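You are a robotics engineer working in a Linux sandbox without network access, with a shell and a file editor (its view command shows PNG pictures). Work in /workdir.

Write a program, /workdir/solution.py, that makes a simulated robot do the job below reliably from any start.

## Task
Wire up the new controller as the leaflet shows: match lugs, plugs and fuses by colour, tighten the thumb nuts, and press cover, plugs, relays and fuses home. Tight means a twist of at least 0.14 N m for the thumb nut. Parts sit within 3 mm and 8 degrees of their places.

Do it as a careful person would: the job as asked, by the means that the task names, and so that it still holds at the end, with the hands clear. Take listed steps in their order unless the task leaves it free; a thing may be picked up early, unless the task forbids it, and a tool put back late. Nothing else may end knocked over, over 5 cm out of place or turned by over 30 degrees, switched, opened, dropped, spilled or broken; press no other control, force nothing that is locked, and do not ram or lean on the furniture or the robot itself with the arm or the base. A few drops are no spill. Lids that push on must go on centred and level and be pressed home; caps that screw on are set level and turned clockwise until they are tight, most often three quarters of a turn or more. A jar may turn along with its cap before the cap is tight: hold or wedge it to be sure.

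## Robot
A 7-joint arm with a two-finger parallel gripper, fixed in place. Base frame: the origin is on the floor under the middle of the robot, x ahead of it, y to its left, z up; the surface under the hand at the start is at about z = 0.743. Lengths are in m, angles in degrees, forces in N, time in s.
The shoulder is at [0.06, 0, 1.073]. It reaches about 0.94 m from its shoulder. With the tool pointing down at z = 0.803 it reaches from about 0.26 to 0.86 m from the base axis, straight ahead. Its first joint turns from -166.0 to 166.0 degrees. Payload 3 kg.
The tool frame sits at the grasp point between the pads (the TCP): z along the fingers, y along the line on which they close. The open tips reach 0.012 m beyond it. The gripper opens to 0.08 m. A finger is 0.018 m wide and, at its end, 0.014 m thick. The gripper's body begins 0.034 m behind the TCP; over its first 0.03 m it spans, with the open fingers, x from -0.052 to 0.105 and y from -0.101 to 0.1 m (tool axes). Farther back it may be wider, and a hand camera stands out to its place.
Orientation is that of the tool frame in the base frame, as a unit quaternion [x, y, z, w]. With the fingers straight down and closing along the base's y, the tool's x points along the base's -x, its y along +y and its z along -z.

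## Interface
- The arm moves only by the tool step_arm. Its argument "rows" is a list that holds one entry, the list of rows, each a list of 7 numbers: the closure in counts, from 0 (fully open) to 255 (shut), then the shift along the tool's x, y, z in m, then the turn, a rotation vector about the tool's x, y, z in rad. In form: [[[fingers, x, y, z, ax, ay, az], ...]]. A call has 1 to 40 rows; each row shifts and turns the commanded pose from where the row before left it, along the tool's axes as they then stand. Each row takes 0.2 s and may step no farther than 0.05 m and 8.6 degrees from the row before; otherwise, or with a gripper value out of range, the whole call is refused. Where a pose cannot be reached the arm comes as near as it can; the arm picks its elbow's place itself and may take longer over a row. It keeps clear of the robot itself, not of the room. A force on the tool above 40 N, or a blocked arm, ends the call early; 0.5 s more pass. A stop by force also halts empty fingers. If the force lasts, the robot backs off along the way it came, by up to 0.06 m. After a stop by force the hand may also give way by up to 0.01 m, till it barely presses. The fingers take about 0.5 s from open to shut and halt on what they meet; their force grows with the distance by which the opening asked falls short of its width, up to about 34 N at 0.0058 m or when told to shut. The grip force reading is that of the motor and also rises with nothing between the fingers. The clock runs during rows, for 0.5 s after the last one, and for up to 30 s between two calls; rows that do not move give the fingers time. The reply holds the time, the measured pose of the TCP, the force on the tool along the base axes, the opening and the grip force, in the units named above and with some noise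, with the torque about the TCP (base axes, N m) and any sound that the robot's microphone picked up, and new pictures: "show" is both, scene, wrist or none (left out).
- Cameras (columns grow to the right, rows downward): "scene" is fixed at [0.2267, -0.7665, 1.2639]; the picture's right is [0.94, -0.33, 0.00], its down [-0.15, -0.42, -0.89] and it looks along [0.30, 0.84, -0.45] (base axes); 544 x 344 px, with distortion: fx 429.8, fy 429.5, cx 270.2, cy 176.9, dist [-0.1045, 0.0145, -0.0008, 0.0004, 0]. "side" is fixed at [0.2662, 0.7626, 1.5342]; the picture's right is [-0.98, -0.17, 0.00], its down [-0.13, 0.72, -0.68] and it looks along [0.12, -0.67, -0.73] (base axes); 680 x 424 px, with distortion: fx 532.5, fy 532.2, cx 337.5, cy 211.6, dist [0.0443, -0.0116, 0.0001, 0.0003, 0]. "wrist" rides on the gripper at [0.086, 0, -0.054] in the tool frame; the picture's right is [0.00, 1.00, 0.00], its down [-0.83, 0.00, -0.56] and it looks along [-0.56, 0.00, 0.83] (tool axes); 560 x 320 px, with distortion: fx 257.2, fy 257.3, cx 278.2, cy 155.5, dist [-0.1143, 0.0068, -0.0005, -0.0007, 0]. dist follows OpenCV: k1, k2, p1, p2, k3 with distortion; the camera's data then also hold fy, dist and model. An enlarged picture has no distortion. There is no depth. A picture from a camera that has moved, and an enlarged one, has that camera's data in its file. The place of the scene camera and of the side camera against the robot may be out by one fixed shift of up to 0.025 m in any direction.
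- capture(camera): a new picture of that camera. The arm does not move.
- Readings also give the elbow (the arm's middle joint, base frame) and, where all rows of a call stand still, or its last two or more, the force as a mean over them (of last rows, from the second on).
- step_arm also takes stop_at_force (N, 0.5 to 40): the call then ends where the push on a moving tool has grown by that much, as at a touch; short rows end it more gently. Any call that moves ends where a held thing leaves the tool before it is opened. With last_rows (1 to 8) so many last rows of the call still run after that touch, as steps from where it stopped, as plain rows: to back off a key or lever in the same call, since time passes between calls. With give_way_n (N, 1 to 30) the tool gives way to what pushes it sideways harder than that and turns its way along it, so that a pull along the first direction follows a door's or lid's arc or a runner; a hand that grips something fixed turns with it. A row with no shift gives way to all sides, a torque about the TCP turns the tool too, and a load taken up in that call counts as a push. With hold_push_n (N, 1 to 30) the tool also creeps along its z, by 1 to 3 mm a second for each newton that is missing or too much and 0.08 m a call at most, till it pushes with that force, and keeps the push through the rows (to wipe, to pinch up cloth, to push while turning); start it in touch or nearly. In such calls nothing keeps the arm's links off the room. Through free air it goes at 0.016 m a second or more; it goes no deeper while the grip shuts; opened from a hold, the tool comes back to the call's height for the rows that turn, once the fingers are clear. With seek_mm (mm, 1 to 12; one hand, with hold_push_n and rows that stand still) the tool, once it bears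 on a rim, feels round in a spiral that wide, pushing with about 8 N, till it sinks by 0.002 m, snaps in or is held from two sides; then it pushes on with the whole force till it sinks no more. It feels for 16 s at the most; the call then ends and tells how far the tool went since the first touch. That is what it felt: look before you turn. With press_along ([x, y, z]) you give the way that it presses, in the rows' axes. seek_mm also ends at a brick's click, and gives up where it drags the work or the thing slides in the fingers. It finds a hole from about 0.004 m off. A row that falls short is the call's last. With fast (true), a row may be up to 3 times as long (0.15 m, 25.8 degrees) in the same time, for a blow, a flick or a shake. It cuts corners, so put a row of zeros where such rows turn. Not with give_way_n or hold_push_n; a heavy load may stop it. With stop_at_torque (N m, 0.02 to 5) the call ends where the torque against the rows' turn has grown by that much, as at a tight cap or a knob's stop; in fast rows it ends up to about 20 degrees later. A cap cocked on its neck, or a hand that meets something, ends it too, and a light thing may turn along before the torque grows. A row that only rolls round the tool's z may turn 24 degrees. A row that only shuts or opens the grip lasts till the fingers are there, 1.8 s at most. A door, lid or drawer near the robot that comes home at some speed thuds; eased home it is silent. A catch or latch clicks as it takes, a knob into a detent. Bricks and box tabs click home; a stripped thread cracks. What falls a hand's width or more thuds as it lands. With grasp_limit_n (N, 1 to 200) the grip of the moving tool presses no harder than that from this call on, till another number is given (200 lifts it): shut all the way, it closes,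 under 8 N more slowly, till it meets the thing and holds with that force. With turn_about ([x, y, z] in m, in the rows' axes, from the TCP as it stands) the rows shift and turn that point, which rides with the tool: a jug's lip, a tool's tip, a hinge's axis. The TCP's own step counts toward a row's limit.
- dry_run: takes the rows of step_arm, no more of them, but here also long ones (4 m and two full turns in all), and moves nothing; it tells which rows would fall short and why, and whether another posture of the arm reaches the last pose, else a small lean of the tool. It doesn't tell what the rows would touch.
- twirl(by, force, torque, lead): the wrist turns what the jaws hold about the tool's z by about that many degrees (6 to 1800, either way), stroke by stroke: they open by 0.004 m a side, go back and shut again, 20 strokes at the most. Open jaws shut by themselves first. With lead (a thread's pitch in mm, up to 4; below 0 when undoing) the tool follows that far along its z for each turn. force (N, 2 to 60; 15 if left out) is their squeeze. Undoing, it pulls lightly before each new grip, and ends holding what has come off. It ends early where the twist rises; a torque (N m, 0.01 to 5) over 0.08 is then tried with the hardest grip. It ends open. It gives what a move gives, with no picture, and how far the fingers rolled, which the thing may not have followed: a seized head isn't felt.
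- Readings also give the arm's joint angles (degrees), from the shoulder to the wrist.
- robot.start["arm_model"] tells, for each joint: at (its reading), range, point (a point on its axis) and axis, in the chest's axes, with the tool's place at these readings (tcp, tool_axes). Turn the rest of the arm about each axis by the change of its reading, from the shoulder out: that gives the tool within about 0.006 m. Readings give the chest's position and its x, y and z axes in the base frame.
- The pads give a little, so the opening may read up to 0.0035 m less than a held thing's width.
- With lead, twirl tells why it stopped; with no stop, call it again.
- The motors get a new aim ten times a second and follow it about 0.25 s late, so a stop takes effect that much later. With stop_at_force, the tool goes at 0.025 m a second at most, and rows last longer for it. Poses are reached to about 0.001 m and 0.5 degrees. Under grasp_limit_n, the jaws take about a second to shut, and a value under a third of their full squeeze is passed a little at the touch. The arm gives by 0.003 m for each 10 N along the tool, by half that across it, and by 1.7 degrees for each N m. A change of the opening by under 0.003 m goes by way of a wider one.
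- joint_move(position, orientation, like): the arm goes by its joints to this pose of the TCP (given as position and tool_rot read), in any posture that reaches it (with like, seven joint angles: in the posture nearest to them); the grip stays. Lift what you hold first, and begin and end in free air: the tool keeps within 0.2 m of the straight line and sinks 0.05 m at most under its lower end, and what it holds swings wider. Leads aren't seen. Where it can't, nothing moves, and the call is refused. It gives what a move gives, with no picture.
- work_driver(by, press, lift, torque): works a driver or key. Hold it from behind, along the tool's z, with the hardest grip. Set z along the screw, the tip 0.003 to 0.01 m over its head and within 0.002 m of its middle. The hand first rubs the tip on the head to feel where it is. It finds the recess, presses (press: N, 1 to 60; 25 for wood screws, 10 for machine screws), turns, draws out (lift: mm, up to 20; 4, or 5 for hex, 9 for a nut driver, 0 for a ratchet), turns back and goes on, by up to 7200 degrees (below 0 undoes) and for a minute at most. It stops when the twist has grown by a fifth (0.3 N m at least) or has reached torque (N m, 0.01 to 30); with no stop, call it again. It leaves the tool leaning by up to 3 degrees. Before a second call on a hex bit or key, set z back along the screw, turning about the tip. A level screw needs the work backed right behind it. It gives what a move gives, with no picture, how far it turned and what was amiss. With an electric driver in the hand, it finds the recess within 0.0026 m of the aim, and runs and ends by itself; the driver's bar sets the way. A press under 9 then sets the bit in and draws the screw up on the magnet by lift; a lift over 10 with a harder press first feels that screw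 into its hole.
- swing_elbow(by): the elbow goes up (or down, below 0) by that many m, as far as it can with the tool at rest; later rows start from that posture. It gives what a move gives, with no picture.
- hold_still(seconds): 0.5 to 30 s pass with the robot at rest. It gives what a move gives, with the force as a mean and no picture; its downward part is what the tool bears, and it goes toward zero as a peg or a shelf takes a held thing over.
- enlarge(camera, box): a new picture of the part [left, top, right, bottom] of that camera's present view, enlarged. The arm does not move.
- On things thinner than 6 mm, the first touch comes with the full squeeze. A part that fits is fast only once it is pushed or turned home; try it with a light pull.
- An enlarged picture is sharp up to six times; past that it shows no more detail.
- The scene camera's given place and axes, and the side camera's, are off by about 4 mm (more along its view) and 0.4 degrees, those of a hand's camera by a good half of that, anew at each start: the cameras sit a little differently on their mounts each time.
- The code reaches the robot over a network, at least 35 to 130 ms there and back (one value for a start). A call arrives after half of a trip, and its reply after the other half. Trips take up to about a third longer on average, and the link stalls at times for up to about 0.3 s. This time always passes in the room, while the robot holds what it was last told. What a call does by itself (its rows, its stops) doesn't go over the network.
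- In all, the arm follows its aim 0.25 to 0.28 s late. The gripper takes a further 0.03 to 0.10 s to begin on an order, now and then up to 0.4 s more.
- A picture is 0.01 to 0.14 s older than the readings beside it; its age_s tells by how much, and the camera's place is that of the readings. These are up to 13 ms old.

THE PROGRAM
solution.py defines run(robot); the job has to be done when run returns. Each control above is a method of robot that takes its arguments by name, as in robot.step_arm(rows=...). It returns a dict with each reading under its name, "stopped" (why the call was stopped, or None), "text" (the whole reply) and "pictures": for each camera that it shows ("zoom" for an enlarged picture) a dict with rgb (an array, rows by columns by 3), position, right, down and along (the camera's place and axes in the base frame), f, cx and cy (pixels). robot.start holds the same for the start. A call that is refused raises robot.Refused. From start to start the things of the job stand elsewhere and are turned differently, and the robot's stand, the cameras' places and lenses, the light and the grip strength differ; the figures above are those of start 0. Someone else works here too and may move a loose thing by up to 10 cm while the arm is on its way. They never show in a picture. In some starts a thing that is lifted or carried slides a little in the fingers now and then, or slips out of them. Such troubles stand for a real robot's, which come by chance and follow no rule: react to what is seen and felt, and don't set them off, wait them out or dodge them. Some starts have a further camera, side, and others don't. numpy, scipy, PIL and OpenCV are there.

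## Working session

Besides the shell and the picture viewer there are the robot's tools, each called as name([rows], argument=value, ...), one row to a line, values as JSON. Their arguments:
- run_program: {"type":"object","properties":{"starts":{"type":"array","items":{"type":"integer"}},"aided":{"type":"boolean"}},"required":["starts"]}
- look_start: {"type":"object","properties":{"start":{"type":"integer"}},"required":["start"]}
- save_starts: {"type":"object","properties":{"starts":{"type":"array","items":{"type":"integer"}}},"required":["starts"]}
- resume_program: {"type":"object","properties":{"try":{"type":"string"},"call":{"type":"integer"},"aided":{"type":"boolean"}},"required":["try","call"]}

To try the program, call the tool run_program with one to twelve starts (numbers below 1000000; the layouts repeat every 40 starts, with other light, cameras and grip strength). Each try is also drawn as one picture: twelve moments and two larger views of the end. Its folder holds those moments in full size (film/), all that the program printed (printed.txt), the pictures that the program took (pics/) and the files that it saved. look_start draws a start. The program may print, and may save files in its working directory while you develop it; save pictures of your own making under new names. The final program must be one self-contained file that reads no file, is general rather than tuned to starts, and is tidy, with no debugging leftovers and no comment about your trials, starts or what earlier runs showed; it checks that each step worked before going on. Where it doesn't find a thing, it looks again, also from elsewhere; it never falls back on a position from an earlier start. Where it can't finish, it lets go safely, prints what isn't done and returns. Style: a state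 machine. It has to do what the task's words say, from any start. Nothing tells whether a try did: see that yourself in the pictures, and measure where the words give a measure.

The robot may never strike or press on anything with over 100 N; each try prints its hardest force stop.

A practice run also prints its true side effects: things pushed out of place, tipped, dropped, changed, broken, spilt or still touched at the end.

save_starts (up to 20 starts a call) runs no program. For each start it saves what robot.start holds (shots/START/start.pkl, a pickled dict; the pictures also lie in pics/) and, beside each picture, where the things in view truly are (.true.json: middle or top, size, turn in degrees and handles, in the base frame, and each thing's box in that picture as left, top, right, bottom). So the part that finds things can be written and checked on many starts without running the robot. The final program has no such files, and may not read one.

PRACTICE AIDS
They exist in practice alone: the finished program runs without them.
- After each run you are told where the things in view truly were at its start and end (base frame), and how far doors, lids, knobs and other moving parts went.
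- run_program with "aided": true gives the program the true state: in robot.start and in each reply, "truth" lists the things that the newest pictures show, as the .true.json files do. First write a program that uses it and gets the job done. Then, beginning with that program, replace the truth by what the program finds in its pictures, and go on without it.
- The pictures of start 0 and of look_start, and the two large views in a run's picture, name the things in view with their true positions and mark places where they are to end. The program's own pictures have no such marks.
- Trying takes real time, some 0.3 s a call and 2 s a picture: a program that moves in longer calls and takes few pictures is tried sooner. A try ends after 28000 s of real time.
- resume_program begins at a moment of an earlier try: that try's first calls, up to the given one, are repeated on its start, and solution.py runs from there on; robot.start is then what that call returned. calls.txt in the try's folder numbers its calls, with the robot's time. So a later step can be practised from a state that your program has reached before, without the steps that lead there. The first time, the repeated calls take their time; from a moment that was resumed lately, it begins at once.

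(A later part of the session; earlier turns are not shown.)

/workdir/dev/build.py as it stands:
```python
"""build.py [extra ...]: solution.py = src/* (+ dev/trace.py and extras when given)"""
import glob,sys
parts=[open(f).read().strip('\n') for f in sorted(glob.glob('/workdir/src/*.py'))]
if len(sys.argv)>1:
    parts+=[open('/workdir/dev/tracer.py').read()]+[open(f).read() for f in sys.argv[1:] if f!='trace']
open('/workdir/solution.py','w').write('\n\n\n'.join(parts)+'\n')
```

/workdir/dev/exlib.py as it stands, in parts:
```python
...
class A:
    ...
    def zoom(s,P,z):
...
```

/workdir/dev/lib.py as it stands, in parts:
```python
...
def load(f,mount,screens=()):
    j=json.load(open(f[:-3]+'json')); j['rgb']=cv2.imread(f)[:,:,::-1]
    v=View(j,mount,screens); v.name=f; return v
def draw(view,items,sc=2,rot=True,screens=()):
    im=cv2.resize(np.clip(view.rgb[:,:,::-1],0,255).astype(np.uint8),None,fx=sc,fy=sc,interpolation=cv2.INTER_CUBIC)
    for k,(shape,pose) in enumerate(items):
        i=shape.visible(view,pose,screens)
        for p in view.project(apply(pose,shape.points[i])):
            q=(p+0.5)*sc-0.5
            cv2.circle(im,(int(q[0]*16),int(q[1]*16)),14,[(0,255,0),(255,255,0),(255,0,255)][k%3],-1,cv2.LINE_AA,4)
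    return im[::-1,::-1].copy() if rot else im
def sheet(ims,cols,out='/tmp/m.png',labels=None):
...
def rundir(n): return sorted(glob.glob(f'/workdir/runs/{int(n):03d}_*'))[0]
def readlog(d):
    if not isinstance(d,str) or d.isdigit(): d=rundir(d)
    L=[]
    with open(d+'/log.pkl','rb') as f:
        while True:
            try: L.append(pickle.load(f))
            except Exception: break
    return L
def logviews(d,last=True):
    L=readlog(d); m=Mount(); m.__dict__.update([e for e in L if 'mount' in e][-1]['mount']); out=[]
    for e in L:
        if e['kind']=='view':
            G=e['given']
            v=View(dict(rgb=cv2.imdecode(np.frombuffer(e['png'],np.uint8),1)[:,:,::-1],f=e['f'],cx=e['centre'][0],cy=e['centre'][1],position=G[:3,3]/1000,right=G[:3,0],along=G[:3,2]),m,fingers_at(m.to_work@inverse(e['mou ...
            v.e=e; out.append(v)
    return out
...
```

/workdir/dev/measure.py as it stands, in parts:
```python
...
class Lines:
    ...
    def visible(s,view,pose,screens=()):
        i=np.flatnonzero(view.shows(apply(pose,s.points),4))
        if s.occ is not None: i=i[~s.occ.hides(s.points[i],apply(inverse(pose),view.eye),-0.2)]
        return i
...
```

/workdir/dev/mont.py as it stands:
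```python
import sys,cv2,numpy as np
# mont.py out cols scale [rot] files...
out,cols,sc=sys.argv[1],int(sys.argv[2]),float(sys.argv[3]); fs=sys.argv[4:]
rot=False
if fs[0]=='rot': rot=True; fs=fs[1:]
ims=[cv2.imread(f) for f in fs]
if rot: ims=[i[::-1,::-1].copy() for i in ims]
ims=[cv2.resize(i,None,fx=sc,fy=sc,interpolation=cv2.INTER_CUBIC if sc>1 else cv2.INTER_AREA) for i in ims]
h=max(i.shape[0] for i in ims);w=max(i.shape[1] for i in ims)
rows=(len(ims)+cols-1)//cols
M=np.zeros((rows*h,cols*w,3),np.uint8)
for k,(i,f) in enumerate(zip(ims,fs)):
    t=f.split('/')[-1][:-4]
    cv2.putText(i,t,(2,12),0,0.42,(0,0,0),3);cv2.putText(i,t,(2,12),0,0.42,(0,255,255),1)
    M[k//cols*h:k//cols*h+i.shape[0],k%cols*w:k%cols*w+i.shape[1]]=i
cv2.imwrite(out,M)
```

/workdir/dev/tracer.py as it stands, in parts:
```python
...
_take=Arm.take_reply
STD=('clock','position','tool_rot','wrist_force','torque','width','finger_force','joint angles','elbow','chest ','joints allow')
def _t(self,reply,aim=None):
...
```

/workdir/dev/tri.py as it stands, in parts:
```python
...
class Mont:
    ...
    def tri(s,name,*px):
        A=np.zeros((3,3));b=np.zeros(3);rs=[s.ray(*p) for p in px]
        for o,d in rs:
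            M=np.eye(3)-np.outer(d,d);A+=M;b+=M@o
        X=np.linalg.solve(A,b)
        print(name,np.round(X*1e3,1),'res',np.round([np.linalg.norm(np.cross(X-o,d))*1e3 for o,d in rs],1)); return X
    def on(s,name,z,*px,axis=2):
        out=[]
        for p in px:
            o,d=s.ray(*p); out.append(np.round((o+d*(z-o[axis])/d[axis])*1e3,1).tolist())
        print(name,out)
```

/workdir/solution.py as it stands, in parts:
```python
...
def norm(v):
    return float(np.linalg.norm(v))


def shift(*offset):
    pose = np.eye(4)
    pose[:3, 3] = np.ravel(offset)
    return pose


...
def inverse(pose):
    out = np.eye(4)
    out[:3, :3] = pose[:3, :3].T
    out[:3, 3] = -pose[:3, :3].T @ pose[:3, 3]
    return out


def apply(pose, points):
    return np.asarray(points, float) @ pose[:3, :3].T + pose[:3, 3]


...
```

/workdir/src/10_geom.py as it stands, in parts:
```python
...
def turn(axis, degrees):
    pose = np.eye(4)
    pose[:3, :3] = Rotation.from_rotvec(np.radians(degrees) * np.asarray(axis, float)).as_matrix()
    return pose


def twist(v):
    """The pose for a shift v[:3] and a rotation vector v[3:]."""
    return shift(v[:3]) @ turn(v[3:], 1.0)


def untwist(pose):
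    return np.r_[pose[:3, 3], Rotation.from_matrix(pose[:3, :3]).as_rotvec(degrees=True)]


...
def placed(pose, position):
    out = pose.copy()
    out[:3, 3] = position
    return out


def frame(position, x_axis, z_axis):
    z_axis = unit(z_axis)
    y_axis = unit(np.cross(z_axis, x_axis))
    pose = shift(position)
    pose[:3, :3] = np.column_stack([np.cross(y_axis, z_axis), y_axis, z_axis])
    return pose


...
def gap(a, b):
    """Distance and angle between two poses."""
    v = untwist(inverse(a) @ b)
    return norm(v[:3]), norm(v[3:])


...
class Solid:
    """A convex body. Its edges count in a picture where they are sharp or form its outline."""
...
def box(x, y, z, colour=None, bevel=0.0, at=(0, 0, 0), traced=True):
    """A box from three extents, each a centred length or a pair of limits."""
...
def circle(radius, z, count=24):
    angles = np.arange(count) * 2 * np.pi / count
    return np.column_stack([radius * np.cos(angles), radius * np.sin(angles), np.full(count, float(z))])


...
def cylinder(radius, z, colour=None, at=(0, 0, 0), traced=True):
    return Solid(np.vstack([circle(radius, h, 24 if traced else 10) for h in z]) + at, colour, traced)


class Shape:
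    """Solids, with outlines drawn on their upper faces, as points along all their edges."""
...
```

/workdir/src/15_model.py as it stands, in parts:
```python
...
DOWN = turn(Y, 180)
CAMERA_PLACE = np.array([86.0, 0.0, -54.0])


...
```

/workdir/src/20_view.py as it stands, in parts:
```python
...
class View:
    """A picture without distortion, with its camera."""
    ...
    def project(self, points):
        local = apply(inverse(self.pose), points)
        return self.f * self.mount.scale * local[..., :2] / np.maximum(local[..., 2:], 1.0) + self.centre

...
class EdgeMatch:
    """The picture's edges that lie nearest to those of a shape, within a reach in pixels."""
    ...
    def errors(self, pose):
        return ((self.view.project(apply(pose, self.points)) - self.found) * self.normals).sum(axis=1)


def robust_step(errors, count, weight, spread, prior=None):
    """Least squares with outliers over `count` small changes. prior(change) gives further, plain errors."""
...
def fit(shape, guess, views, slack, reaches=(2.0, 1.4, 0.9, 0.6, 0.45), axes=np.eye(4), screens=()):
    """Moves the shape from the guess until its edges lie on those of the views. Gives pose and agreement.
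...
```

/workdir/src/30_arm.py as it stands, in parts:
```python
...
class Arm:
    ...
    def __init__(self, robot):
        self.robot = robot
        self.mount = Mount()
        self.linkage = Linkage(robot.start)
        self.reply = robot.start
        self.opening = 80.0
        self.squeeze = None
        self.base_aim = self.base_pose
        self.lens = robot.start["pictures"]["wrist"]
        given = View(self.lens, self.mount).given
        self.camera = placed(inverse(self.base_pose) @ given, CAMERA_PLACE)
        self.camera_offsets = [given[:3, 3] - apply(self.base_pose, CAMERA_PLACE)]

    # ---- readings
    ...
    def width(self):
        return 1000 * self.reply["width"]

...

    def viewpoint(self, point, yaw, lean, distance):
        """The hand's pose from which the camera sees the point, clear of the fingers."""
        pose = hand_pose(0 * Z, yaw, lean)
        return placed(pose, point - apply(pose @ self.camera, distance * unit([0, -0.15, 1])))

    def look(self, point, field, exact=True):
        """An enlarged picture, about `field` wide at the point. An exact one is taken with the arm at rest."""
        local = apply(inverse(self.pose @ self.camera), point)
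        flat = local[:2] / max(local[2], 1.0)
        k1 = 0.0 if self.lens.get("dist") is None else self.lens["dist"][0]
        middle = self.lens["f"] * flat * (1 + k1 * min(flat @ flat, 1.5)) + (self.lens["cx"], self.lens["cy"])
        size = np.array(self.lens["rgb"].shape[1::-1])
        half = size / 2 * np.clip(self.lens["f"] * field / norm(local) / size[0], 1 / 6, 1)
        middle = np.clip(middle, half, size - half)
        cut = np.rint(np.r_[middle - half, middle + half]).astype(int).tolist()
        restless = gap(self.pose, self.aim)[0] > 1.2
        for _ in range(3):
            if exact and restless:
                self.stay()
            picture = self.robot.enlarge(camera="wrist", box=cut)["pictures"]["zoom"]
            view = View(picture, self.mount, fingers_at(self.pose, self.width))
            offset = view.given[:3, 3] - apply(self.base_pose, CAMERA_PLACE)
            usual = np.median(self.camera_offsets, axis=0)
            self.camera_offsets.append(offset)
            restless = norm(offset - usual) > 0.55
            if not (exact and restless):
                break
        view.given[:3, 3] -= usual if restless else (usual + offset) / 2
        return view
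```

```bash
cd /workdir; d=$(ls -d runs/* | tail -1); echo $d; cut -c1-150 $d/trace.txt | sed -n '/BOARD/,$p' | grep -v view; grep -c . $d/trace.txt; python3 dev/mont.py /tmp/m.png 3 1.0 $(ls $d/pics/*zoom.png | tail -10 | sed 5d)
```

```text
runs/009_start1
BOARD [374.84  49.72 742.85   0.     0.    -0.03] ERR [-1.5   1.05 -4.04 -0.06  0.22  0.04] 1.0000251572165895 [-0.51 -0.5  -0.08]
  #24 t22 travel p[ 120.2 -109.9   17. ] y-0 l0 d[ 0.2  0.1 -1. ] F[ 0.4  0.4 -0.8] w20.6/0 
  #25 t23  p[ 120.  -109.2   16.2] y0 l0 d[0. 0. 0.] F[-0.6  0.9  0.8] w20.6/0 stopped in row 4: the force on the tool changed by as much as was asked
  #26 t24  p[ 120.1 -109.2   16.2] y0 l0 d[0.1 0.  0. ] F[ 0.5 -0.5  0.5] w20.6/0 mean force: [0.03, 0.21, 0.13]
  #27 t26  p[ 120.  -109.1   15.8] y0 l0 d[-0.   0.1  1.6] F[-1.4  0.8  8.6] w20.6/0 
  #28 t27  p[ 119.2 -109.4   15.7] y0 l0 d[0. 0. 0.] F[1.1 1.3 7.1] w20.6/0 mean force: [-3.96, 0.47, 14.16] | stops so far: 1, the hardest at 40 N | 
  #29 t31 travel p[ 80.7 310.8  18.2] y-0 l0 d[0.7 0.8 0.2] F[-0.2 -0.5 -0.3] w20.6/0 stops so far: 1, the hardest at 40 N
  #30 t33  p[ 81.4 309.9  14.3] y-0 l0 d[0. 0. 0.] F[-0.   0.4  0.1] w20.6/0 stops so far: 1, the hardest at 40 N | stopped in row 6: the force on the
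  #31 t34  p[ 81.5 310.   14.5] y-0 l0 d[0.1 0.1 0.2] F[0.1 0.  0.4] w20.6/0 mean force: [-0.01, 0.16, -0.03] | stops so far: 1, the hardest at 40 N
  #32 t35  p[ 81.4 310.   12.1] y-0 l0 d[-0.   0.1 -0.2] F[-0.5 -0.5 -0.6] w20.6/0 stops so far: 1, the hardest at 40 N
  #33 t36  p[ 81.5 310.1  12.3] y-0 l0 d[0.1 0.2 0. ] F[ 0.9 -0.4 -0.6] w20.6/0 mean force: [-0.42, 0.04, -0.1] | stops so far: 1, the hardest at 40 N
  #34 t38 travel p[100.   99.5 120.8] y0 l0 d[ 0.  -0.5  0.8] F[ 0.2  0.3 -0.7] w0.0/30 stops so far: 1, the hardest at 40 N
  #37 t42 travel p[100.1  99.7 120.5] y90 l0 d[ 0.1 -0.3  0.5] F[ 0.4 -0.7  0.1] w50.4/0 stops so far: 1, the hardest at 40 N
  #40 t45 travel p[246.7 366.4  71.3] y-1 l0 d[-0.3  0.4  1.3] F[ 0.1 -0.5  0.8] w69.9/0 stops so far: 1, the hardest at 40 N
  #41 t46 look p[246.7 366.3  71.3] y-1 l0 d[-0.3  0.3  1.3] F[ 0.2 -0.5 -0.5] w69.9/0 mean force: [-0.01, 0.48, 0.14] | stops so far: 1, the hardest 
  #43 t49  p[246.4 366.   18.4] y-1 l0 d[-0.6 -0.   0.4] F[ 0.6  0.9 -0.5] w69.9/0 stops so far: 1, the hardest at 40 N
  #44 t50  p[246.3 366.2  19.7] y-1 l0 d[-0.7  0.2  1.7] F[ 0.3 -0.4  0.4] w43.7/40 mean force: [0.15, -0.49, 0.15] | stops so far: 1, the hardest at 
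  #45 t51  p[246.9 366.2  78.9] y-1 l0 d[-0.1  0.2  0.9] F[-0.   0.6  0.2] w43.7/40 stops so far: 1, the hardest at 40 N
  #47 t52 look p[247.  366.2  78.9] y-1 l0 d[-0.   0.2  0.9] F[-0.4 -0.3 -0.5] w43.7/40 mean force: [0.33, -0.31, -0.89] | stops so far: 1, the hardes
  #49 t53 look p[247.  366.2  78.9] y-1 l0 d[-0.   0.2  0.9] F[ 0.3  0.3 -0.5] w43.7/40 mean force: [0.05, -0.11, -0.29] | stops so far: 1, the hardes
  #51 t55 travel p[100.9 250.4 111.1] y0 l0 d[0.9 0.4 1.1] F[ 0.2 -0.1 -0.5] w43.7/40 stops so far: 1, the hardest at 40 N
  #53 t58 travel p[ 99.9 250.2 111.7] y60 l20 d[-0.1  0.2  1.7] F[ 0.  -0.3 -1.6] w43.7/40 stops so far: 1, the hardest at 40 N
  #55 t60 travel p[100.1 250.4 130.2] y110 l20 d[0.1 0.4 0.2] F[-0.1 -0.7 -1.6] w43.7/40 stops so far: 1, the hardest at 40 N
  #57 t62 travel p[ 0.6 -1.6 70.7] y90 l0 d[ 0.6 -1.6  0.7] F[-0.4  0.1 -1. ] w43.7/40 stops so far: 1, the hardest at 40 N
  #58 t63 look p[ 0.6 -1.5 70.8] y90 l0 d[ 0.6 -1.5  0.8] F[ 0.  -0.5 -0.2] w43.7/40 mean force: [-0.2, 0.26, -0.47] | stops so far: 1, the hardest at
  #60 t64 look p[ 0.6 -1.5 70.8] y90 l0 d[ 0.6 -1.5  0.8] F[ 0.1  0.1 -0.1] w43.7/40 mean force: [-0.07, 0.0, -0.42] | stops so far: 1, the hardest at
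  #62 t65  p[ 0.5 -1.5 70.7] y90 l0 d[ 0.5 -1.5  0.7] F[ 0.  -0.3  0.2] w43.7/40 mean force: [0.03, 0.08, -0.33] | stops so far: 1, the hardest at 40 
51
```

View /tmp/m.png

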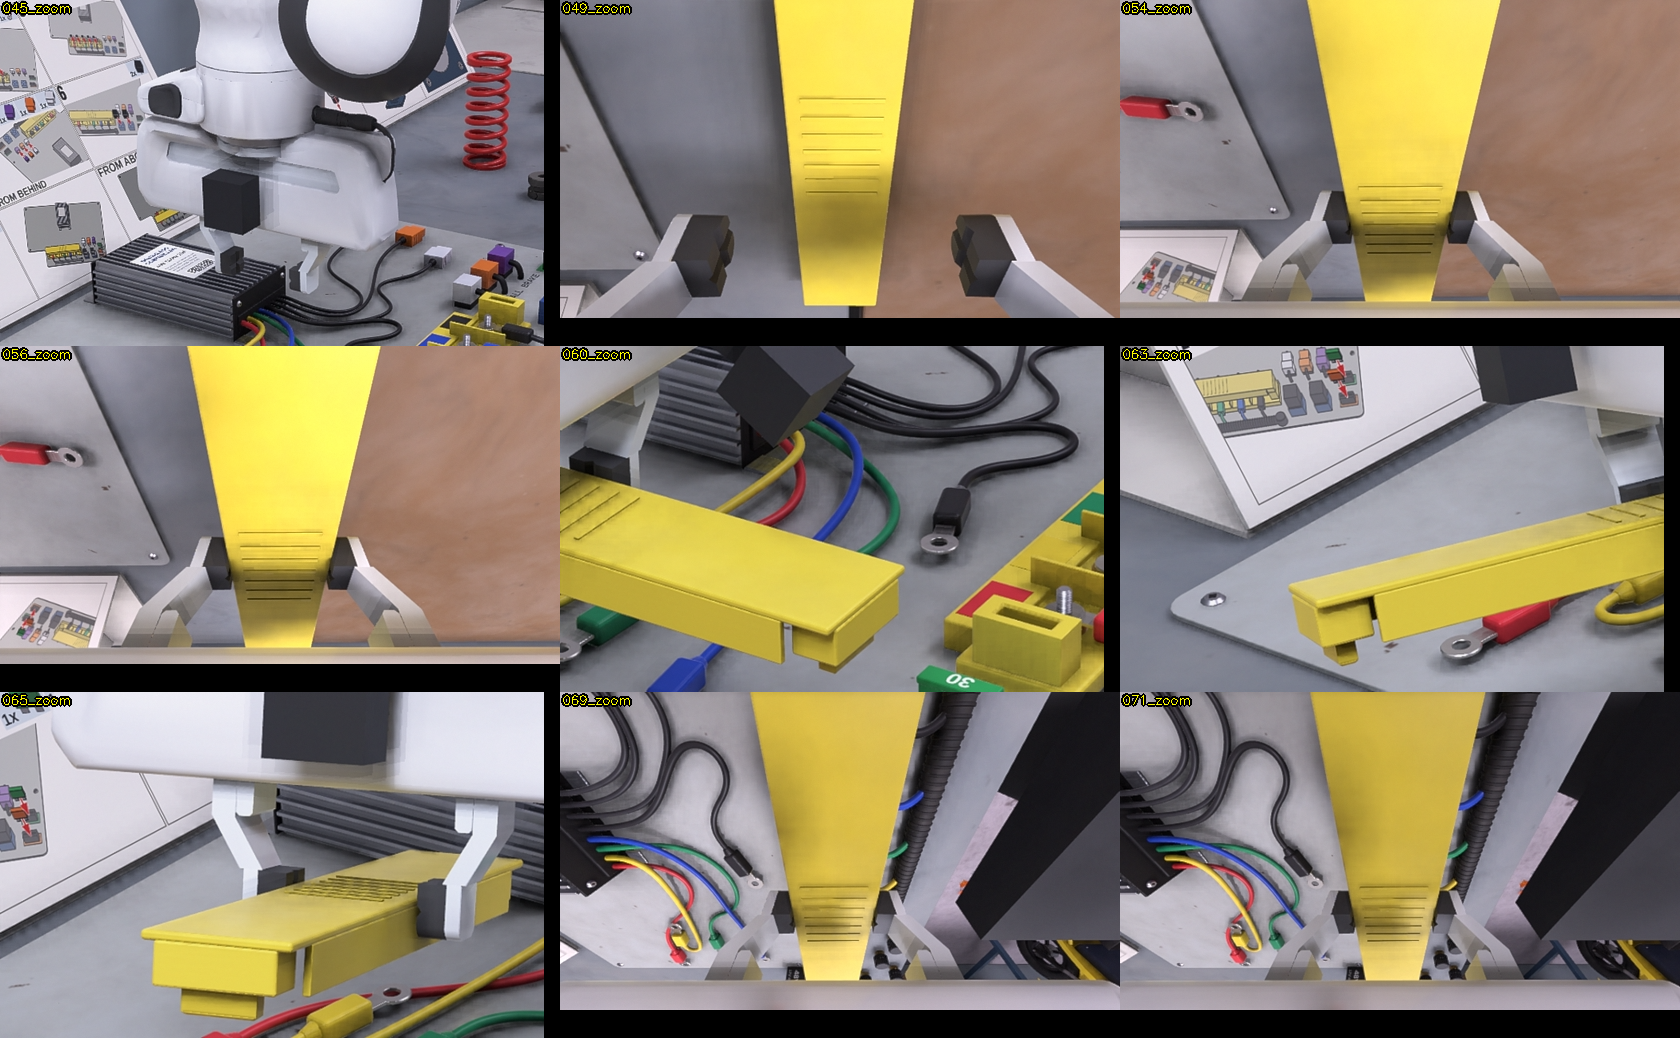

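```bash
cd /workdir/dev
python3 - <<'E'
from lib import *
d=rundir(9); L=readlog(d)
mv={e['n']:e for e in L if e['kind']=='move'}
calls=[l.split() for l in open(d+'/calls.txt')]
js=sorted(glob.glob(d+'/pics/*zoom.json')); k=0
for c in calls:
    n=int(c[0])
    if n in mv: last=mv[n]
    if c[3]=='enlarge':
        j=json.load(open(js[k])); k+=1
        T=inverse(last['mount']['to_work'])@last['pose']
        o=1000*np.array(j['position'])-apply(T,[86,0,-54])
        if norm(o)<20: print(n,o,np.round(T[:3,3]),j['age_s'],end=' | ')
E
cat > m_parts.py <<'E'
from measure import *
from tri import Mont
mount=logviews(9)[0].mount
mount.to_work=mount.to_work@shift(.51,.5,.08)
class C:
    def __init__(s,f): s.v=load(f,mount); s.p=s.v.eye/1000
    def rays(s,p): return s.v.rays(p)
P='/workdir/runs/007_start1/pics/'
fs=[P+f'{k:03d}_zoom.png' for k in (3,5,21,23,25,28,30,32,35,38,41,47,50,58,67,76,80,82)]
m=Mont(fs,3,cam=C)
if __name__=='__main__':
  print()
  m.tri('fuse cap far left',(260,124),(1383,48),(345,1042))
  m.tri('fuse cap near right',(298,252),(1420,154),(217,1076))
  m.tri('fuse body near right',(1417,197),(221,1114))
  m.tri('nest near right',(1429,207),(217,1126))
  m.tri('ring',(172,803),(1385,1019))
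  m.tri('nut top',(1314,446),(755,1787))
  m.on('relay nest',.0115,(909,436),(1009,436),(1025,533),(910,533),(921,447),(1011,522))
  m.on('relay top',.042,(720,385),(820,385),(819,475),(709,475))
  m.on('cover',.021,(750,868),(916,871),(189,1344),(174,1478),(1506,1372),(1489,1510),(510,1364),(528,1464),(538,1364))
  m.on('ring',.0065,(1344,1019),(1427,1019),(1366,1019),(1405,1019),(1371,1070),(1414,1070),(1393,1081),(1405,1222))
E
python3 m_parts.py
```

```text
3 [-0.05 -0.89 -0.08] [ 436.   10. 1007.] 0.081 | 5 [-0.05 -0.89 -0.08] [ 436.   10. 1007.] 0.094 | 8 [ 0.22 -0.98 -0.5 ] [478.  50. 863.] 0.076 | 10 [-0.3  -1.07 -0.34] [389. 129. 851.] 0.074 | 12 [-0.4  -0.65 -0.07] [ 371. -141.  870.] 0.097 | 14 [-0.8  -0.35 -0.06] [ 380. -134.  852.] 0.089 | 16 [-0.66 -0.45 -0.06] [ 380. -134.  852.] 0.102 | 18 [-0.66 -0.45 -0.06] [ 380. -134.  852.] 0.101 | 21 [-0.72 -0.19 -0.28] [371. 201. 842.] 0.089 | 23 [-0.72 -0.19 -0.28] [371. 201. 842.] 0.102 | 35 [-0.19 -0.79 -0.23] [475. 149. 864.] 0.091 | 38 [-0.5 -0.3 -0.1] [475. 149. 863.] 0.073 | 42 [-0.22 -0.7   0.23] [622. 416. 814.] 0.096 | 46 [-0.02 -1.1  -0.27] [622. 416. 822.] 0.096 | 48 [-0.02 -1.2  -0.27] [622. 416. 822.] 0.086 | 50 [-0.02 -1.2  -0.27] [622. 416. 822.] 0.076 | 59 [-0.76 -0.33 -0.08] [375.  48. 814.] 0.075 | 61 [-0.76 -0.33 -0.08] [375.  48. 814.] 0.098 | 
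fuse cap far left [ 10.  174.1  34.6] res [0.6 0.2 0.6]
fuse cap near right [-19.2 165.5  34.2] res [0.2 0.2 0.3]
fuse body near right [-19.6 165.8  14.8] res [0.1 0.1]
nest near right [-20.8 163.2  12.8] res [0.5 0.5]
ring [101.4 209.8   7. ] res [0. 0.]
nut top [-72.5 205.9  16.1] res [0. 0.]
relay nest [[12.7, 278.4, 11.5], [12.7, 246.8, 11.5], [-20.6, 246.8, 11.5], [-20.6, 279.9, 11.5], [8.6, 274.8, 11.5], [-17.2, 250.4, 11.5]]
relay top [[9.7, 333.9, 42.0], [9.6, 305.7, 42.0], [-19.5, 305.4, 42.0], [-19.5, 333.7, 42.0]]
cover [[126.2, 389.4, 21.0], [125.5, 346.1, 21.0], [127.4, 388.8, 21.0], [126.4, 346.0, 21.0], [126.4, 347.2, 21.0], [126.9, 390.0, 21.0], [223.4, 382.2, 21.0], [222.9, 350.5, 21.0], [231.7, 382.2, 21.0]]
ring [[94.0, 210.1, 6.5], [109.1, 210.1, 6.5], [98.0, 210.1, 6.5], [105.1, 210.1, 6.5], [99.0, 199.7, 6.5], [106.6, 199.7, 6.5], [102.9, 197.5, 6.5], [104.9, 171.7, 6.5]]
```

```bash
cd /workdir/dev; cat > t_off.py <<'E'
from lib import *
from scipy.optimize import least_squares
def pairs(d):
    L=readlog(d); mv={e['n']:e for e in L if e['kind']=='move'}
    calls=[l.split() for l in open(d+'/calls.txt')]
    js=sorted(glob.glob(d+'/pics/*zoom.json')); k=0; out={}
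    for c in calls:
        n=int(c[0])
        if n in mv: last=mv[n]
        if c[3]=='enlarge':
            j=json.load(open(js[k])); k+=1
            T=inverse(last['mount']['to_work'])@last['pose']; G=frame(1000*np.array(j['position']),j['right'],j['along'])
            if gap(T,G)[0]<120: out[last['n']]=(T,G,last['reply']['joint angles'])
    return list(out.values())
P=pairs(rundir(9))
M0=shift(86,0,-54)@turn(Y,-34.23)@turn(Z,90)
def res(x,raw=False):
    r=np.array([untwist(inverse(twist(x[:6])@T@twist(x[6:]))@G@inverse(M0)) for T,G,_ in P])
    return r if raw else np.r_[(r*[1,1,1,2,2,2]).ravel(),x*0.05,x[3:6]*3]
print(res(np.zeros(12),True))
x=least_squares(res,np.zeros(12)).x; print(x); print(res(x,True).std(0))
E
python3 t_off.py
```

```text
[[ 0.01 -1.13  0.11  0.1   0.01  0.1 ]
 [ 0.01 -1.13  0.12  0.11  0.01  0.09]
 [-0.44 -1.15  0.32  0.07  0.08  0.07]
 [-1.06 -0.59  0.18 -0.01 -0.11  0.02]
 [ 0.34 -0.79 -0.11  0.11 -0.07  0.03]
 [ 0.4   0.68  0.13  0.05  0.05  0.05]
 [ 0.5   0.64  0.13  0.07  0.05 -0.03]
 [ 0.5   0.65  0.13  0.07  0.05 -0.04]
 [-0.11  0.76  0.3  -0.03  0.04  0.  ]
 [-0.11  0.76  0.3  -0.03  0.04  0.  ]
 [ 0.16 -0.9   0.17  0.08 -0.04  0.03]
 [ 0.38  0.47  0.23 -0.06  0.08  0.06]
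 [ 0.19 -0.71 -0.25  0.08 -0.01 -0.05]
 [-0.01 -1.13  0.26  0.09 -0.01 -0.04]
 [-0.03 -1.22  0.22  0.07 -0.03 -0.03]
 [-0.03 -1.22  0.23  0.07 -0.03 -0.03]
 [ 0.35  0.73  0.13  0.02  0.03  0.01]
 [ 0.35  0.75  0.13  0.02  0.03 -0.  ]]
[-0.56 -0.94 -0.58 -0.02 -0.01 -0.03 -0.43 -0.04 -0.48  0.04  0.01 -0.01]
[0.08 0.16 0.14 0.05 0.04 0.04]
```

```bash
cd /workdir; python3 - <<'E'
p='/workdir/src/15_model.py'; s=open(p).read()
s=s.replace('CAMERA_PLACE = np.array([86.0, 0.0, -54.0])\n','CAMERA = shift(85.55, 0, -54.1) @ turn(Y, -34.23) @ turn(Z, 90)\n')
open(p,'w').write(s)
p='/workdir/src/30_arm.py'; s=open(p).read()
s=s.replace('''        given = View(self.lens, self.mount).given
        self.camera = placed(inverse(self.base_pose) @ given, CAMERA_PLACE)
        self.camera_offsets = [given[:3, 3] - apply(self.base_pose, CAMERA_PLACE)]
''','''        self.camera_offsets = [self.camera_offset(View(self.lens, self.mount))]
''')
s=s.replace('self.camera,','CAMERA,').replace('self.camera)','CAMERA)')
s=s.replace('offset = view.given[:3, 3] - apply(self.base_pose, CAMERA_PLACE)','offset = self.camera_offset(view)')
s=s.replace('''    def viewpoint(''','''    def camera_offset(self, view):
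        """How far the hand's place by the picture's data lies from its place by the last reading."""
        return (view.given @ inverse(CAMERA) - self.base_pose)[:3, 3]

    def viewpoint(''')
s=s.replace("restless = gap(self.pose, self.aim)[0] > 1.2","restless = False").replace("> 0.55","> 0.6")
open(p,'w').write(s)
p='/workdir/dev/tracer.py'; s=open(p).read()
s=s.replace("'joints allow')","'joints allow','stops so far')")
open(p,'w').write(s)
E
cat > src/16_parts.py <<'E'
# --------------------------------------------------------------------------- the loose parts

def moved_solid(solid, pose):
    return Solid(apply(pose, solid.corners), solid.colour, bool(solid.edges))


def strain_relief(x, colour):
    return Solid(apply(shift(x, 0, 0) @ turn(Y, -90), np.vstack([circle(3.6, 0, 8), circle(2.5, 6, 8)])), colour, False)


# Lug: origin in the middle of the sleeve, x towards the ring.
RING = np.array([27.0, 0.0, 0.0])
LUG = Shape([box(26, 11, 11, "own", bevel=1.8), cylinder(7.7, (-1, 1), "metal", at=RING),
             box((13, 21), 7.8, 2, "metal"), strain_relief(-13, "own")],
            [circle(3.4, 1) + RING], spacing=0.9)

# Plug: origin in the middle of the body, x towards the nose.
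PLUG = Shape([box(22, 20, 13, "own", bevel=1.0), box((9, 21), 15, 8, "own", bevel=1.0), strain_relief(-11, "black")],
             spacing=0.9)

# Thumb nut: origin in the middle of its foot.
NUT = Shape([cylinder(10.0, (6, 19.5), "black"), cylinder(6.0, (0, 6), "metal", traced=False)], spacing=0.9)

# Cover: origin in the middle of its top, x along it.
COVER = Shape([box(242, 44, (-2.5, 0), "own", bevel=0.8), box(202, 42, (-17, -2.5), "own", traced=False)]
              + [box(16, 36, (-17, -2.5), "own", at=(x, 0, 0), traced=False) for x in (-113, 113)]
              + [box(5, 22, (-24, -17), "own", at=(x, 0, 0), traced=False) for x in (-113, 113)], spacing=2.5)

# Relay: origin in the middle of the case, pins down, x towards the pin that stands crosswise.
RELAY = Shape([box(30, 28, (-11.5, 14), "black", bevel=1.2), box(30.6, 28.6, (-14, -11.5), "black"),
               box(0.8, 6.3, (-25.5, -14), "metal", at=(8.6, 0, 0), traced=False)]
              + [box(6.3, 0.8, (-25.5, -14), "metal", at=p, traced=False) for p in ((-8.6, 0, 0), (0, 8.6, 0), (0, -8.6, 0))])

# Fuse: origin in the middle of the body, blades down, x along its width.
FUSE = Shape([box(29, 8, (-11, 9), "own", bevel=0.8), box(30, 9, (9, 11), "own", bevel=0.5)]
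             + [box(8, 0.8, (-23, -11), "metal", at=(x, 0, 0), traced=False) for x in (-8, 8)], spacing=0.9)
E
cat > dev/m_dims.py <<'E'
from lib import *
def dims(shape,items,which,slack,reaches=(6,4,3,2,2),sym=(0,1)):
    """items: [(pose,[views])]; fits limits of solids in `which`"""
    P0=shape.points.copy()
    lims={k:np.array([shape.points[shape.owner==k].min(0),shape.points[shape.owner==k].max(0)]) if k<0 else np.array([shape.solids[k].corners.min(0),shape.solids[k].corners.max(0)]) for k in which}
    n=6*len(items); x=np.zeros(n+6*len(which))
    def pts(x):
        P=P0.copy()
        for j,k in enumerate(which):
            d=x[n+6*j:n+6*j+6].reshape(2,3); s=shape.owner==k; lo,hi=lims[k]
            t=(P0[s]-lo)/np.maximum(hi-lo,1e-3); P[s]+=d[0]*(1-t)+d[1]*t
        return P
    for reach in reaches:
        ms=[]
        for i,(T,vs) in enumerate(items):
            for v in vs:
                shape.points=P0; T2=T@twist(x[6*i:6*i+6]); idx=shape.visible(v,T2)
                class S: points=pts(x); tangents=shape.tangents; visible=staticmethod(lambda *a:idx)
                ms.append((i,EdgeMatch(v,S,T2,reach)))
        def err(c):
            P=pts(x+c); o=[]
            for i,m in ms: m.points=P[m.index]; o.append(m.errors(items[i][0]@twist((x+c)[6*i:6*i+6])))
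            return np.concatenate(o)
        def prior(c):
            y=x+c; d=y[n:].reshape(-1,2,3)
            return np.r_[y[:n]/np.tile(slack,len(items)),y[n:]/2,d.sum(1)[:,list(sym)].ravel()*100,d[0].sum(0)*100]
        x=x+robust_step(err,len(x),np.concatenate([m.weight for _,m in ms]),max(.5,reach/4),prior)
    print('med',np.median(abs(err(0))))
    for j,k in enumerate(which): print(' solid',k,(lims[k]+x[n+6*j:n+6*j+6].reshape(2,3)).T.round(2).tolist())
    shape.points=P0
    out=[T@twist(x[6*i:6*i+6]) for i,(T,_) in enumerate(items)]
    for T in out: print(' pose',untwist(T))
    return out
if __name__=='__main__':
    from m_parts import mount
    fs=sorted(glob.glob('/workdir/runs/007_start1/pics/*zoom.png'))
    V=lambda k,n=4:[load(fs[k+7*i],mount) for i in range(n)]
    ims=[]
    def go(name,shape,items,which,sym=(0,1),slack=(3,3,3,3,3,3)):
        print(name)
        items=[(fit(shape,T,vs,slack,(3,2,2,1.4,1,.6))[0],vs) for T,vs in items]
        Ts=dims(shape,items,which,slack,sym=sym)
        for v in items[0][1][1:4:2]:
            im=draw(v,[(shape,Ts[0])],1.5,rot=False); c=(v.project(Ts[0][:3,3])*1.5).astype(int)
            ims.append(cv2.getRectSubPix(im,(420,330),tuple(map(float,c)))[::-1,::-1])
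    go('fuse',FUSE,[(shift(-5,170,24),V(0)),(shift(-5,212,24),V(0))],[0,1])
    go('relay',RELAY,[(frame((62,267,13),-Y,X),V(1,5)),(shift(-5,320,28),V(2))],[0,1])
    go('nut',NUT,[(shift(-74,206,-3),V(3,5))],[0],slack=(3,3,.01,.01,.01,.01))
    go('lug',LUG,[(shift(104,183,5.5)@turn(Z,97),V(4))],[0,1,2,-1],sym=(1,),slack=(3,3,3,.1,.1,3))
    go('plug',PLUG,[(shift(110,-216,6.5)@turn(Z,-86),V(6))],[0,1],sym=(1,),slack=(3,3,3,.1,.1,3))
    go('cover',COVER,[(shift(247,366,21)@turn(Z,-1),V(5))],[0],slack=(3,3,3,.1,.1,3))
    sheet(ims,4)
E
cd dev; python3 m_dims.py
```

```text
fuse
med 0.24959227638819154
 solid 0 [[-14.38, 14.38], [-3.81, 3.81], [-11.28, 9.28]]
 solid 1 [[-14.64, 14.64], [-4.33, 4.33], [9.97, 10.92]]
 pose [ -5.03 169.98  25.01  -0.19  -0.33   0.25]
 pose [ -5.08 211.69  25.02  -0.57  -0.08   0.19]
relay
med 0.5135389350732072
 solid 0 [[-15.33, 15.34], [-14.27, 14.27], [-12.02, 14.52]]
 solid 1 [[-15.02, 15.02], [-14.01, 14.01], [-14.23, -11.62]]
 pose [ 61.62 267.26  12.72 -72.57  67.72 -75.68]
 pose [ -5.36 320.29  27.87   1.5    2.19   0.35]
nut
med 0.7519889939306902
 solid 0 [[-9.9, 9.9], [-10.32, 10.32], [6.26, 19.24]]
 pose [-73.2  206.21  -3.     0.     0.     0.  ]
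lug
med 0.49206464528237603
 solid 0 [[-13.18, 13.18], [-5.72, 5.72], [-5.23, 5.23]]
 solid 1 [[19.24, 34.63], [-7.46, 7.46], [-0.98, 1.29]]
 solid 2 [[12.61, 21.05], [-3.91, 3.91], [-0.8, 0.67]]
 solid -1 [[23.64, 30.44], [-3.53, 3.53], [1.26, 1.0]]
 pose [104.76 183.12   5.47   0.01   0.02  97.13]
plug
med 0.3966094218586841
 solid 0 [[-11.0, 11.0], [-9.99, 9.99], [-6.25, 6.25]]
 solid 1 [[8.27, 20.97], [-7.7, 7.7], [-4.54, 4.22]]
 pose [ 110.8  -216.61    6.51    0.01   -0.05  -86.01]
cover
med 0.15298370959273627
 solid 0 [[-120.94, 120.94], [-21.92, 21.92], [-1.31, -1.19]]
 pose [247.53 365.84  21.8   -0.12  -0.1   -1.07]
```

View /tmp/m.png

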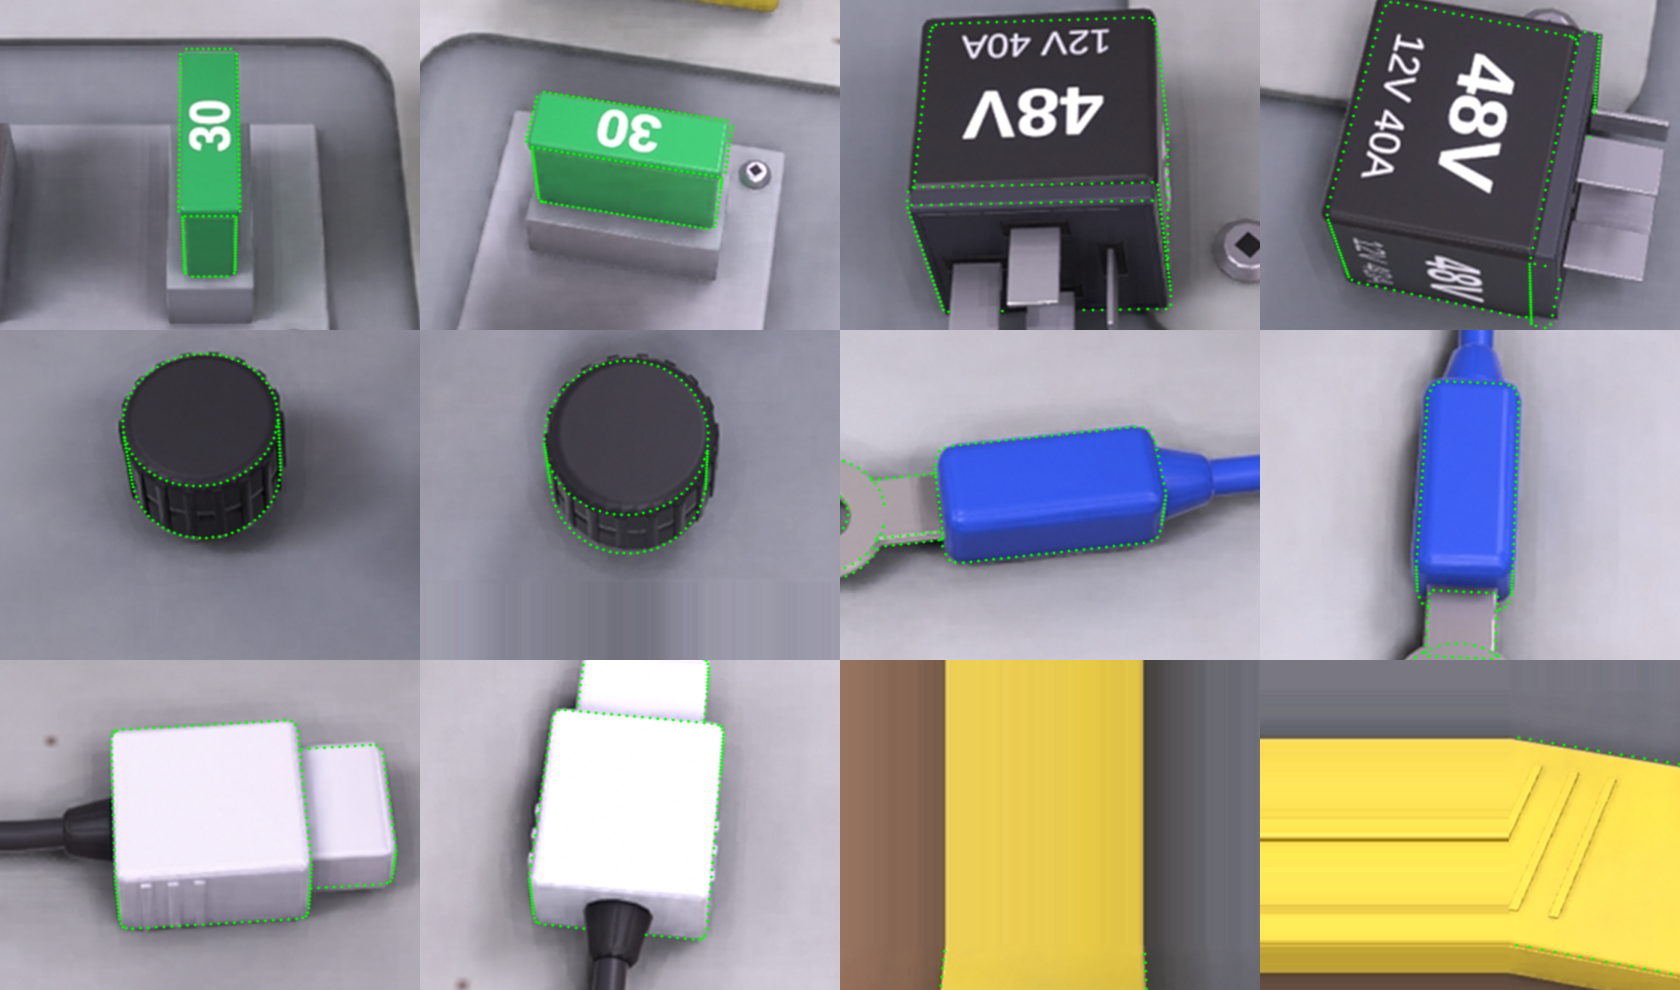

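```bash
cd /workdir && ls && wc -l src/*.py dev/*.py
```

```text
dev
pics
runs
shots
solution.py
src
start0
   12 src/00_head.py
  181 src/10_geom.py
   60 src/15_model.py
   36 src/16_parts.py
  153 src/20_view.py
   74 src/25_colour.py
  213 src/30_arm.py
   77 src/40_site.py
   10 dev/boot.py
    6 dev/build.py
   43 dev/exlib.py
   47 dev/lib.py
   33 dev/m_board.py
   22 dev/m_board2.py
   42 dev/m_board3.py
   52 dev/m_dims.py
   22 dev/m_parts.py
   32 dev/measure.py
   16 dev/mont.py
   10 dev/stats.py
   21 dev/t_off.py
   11 dev/t_spot.py
   37 dev/tracer.py
   25 dev/tri.py
 1235 total
```

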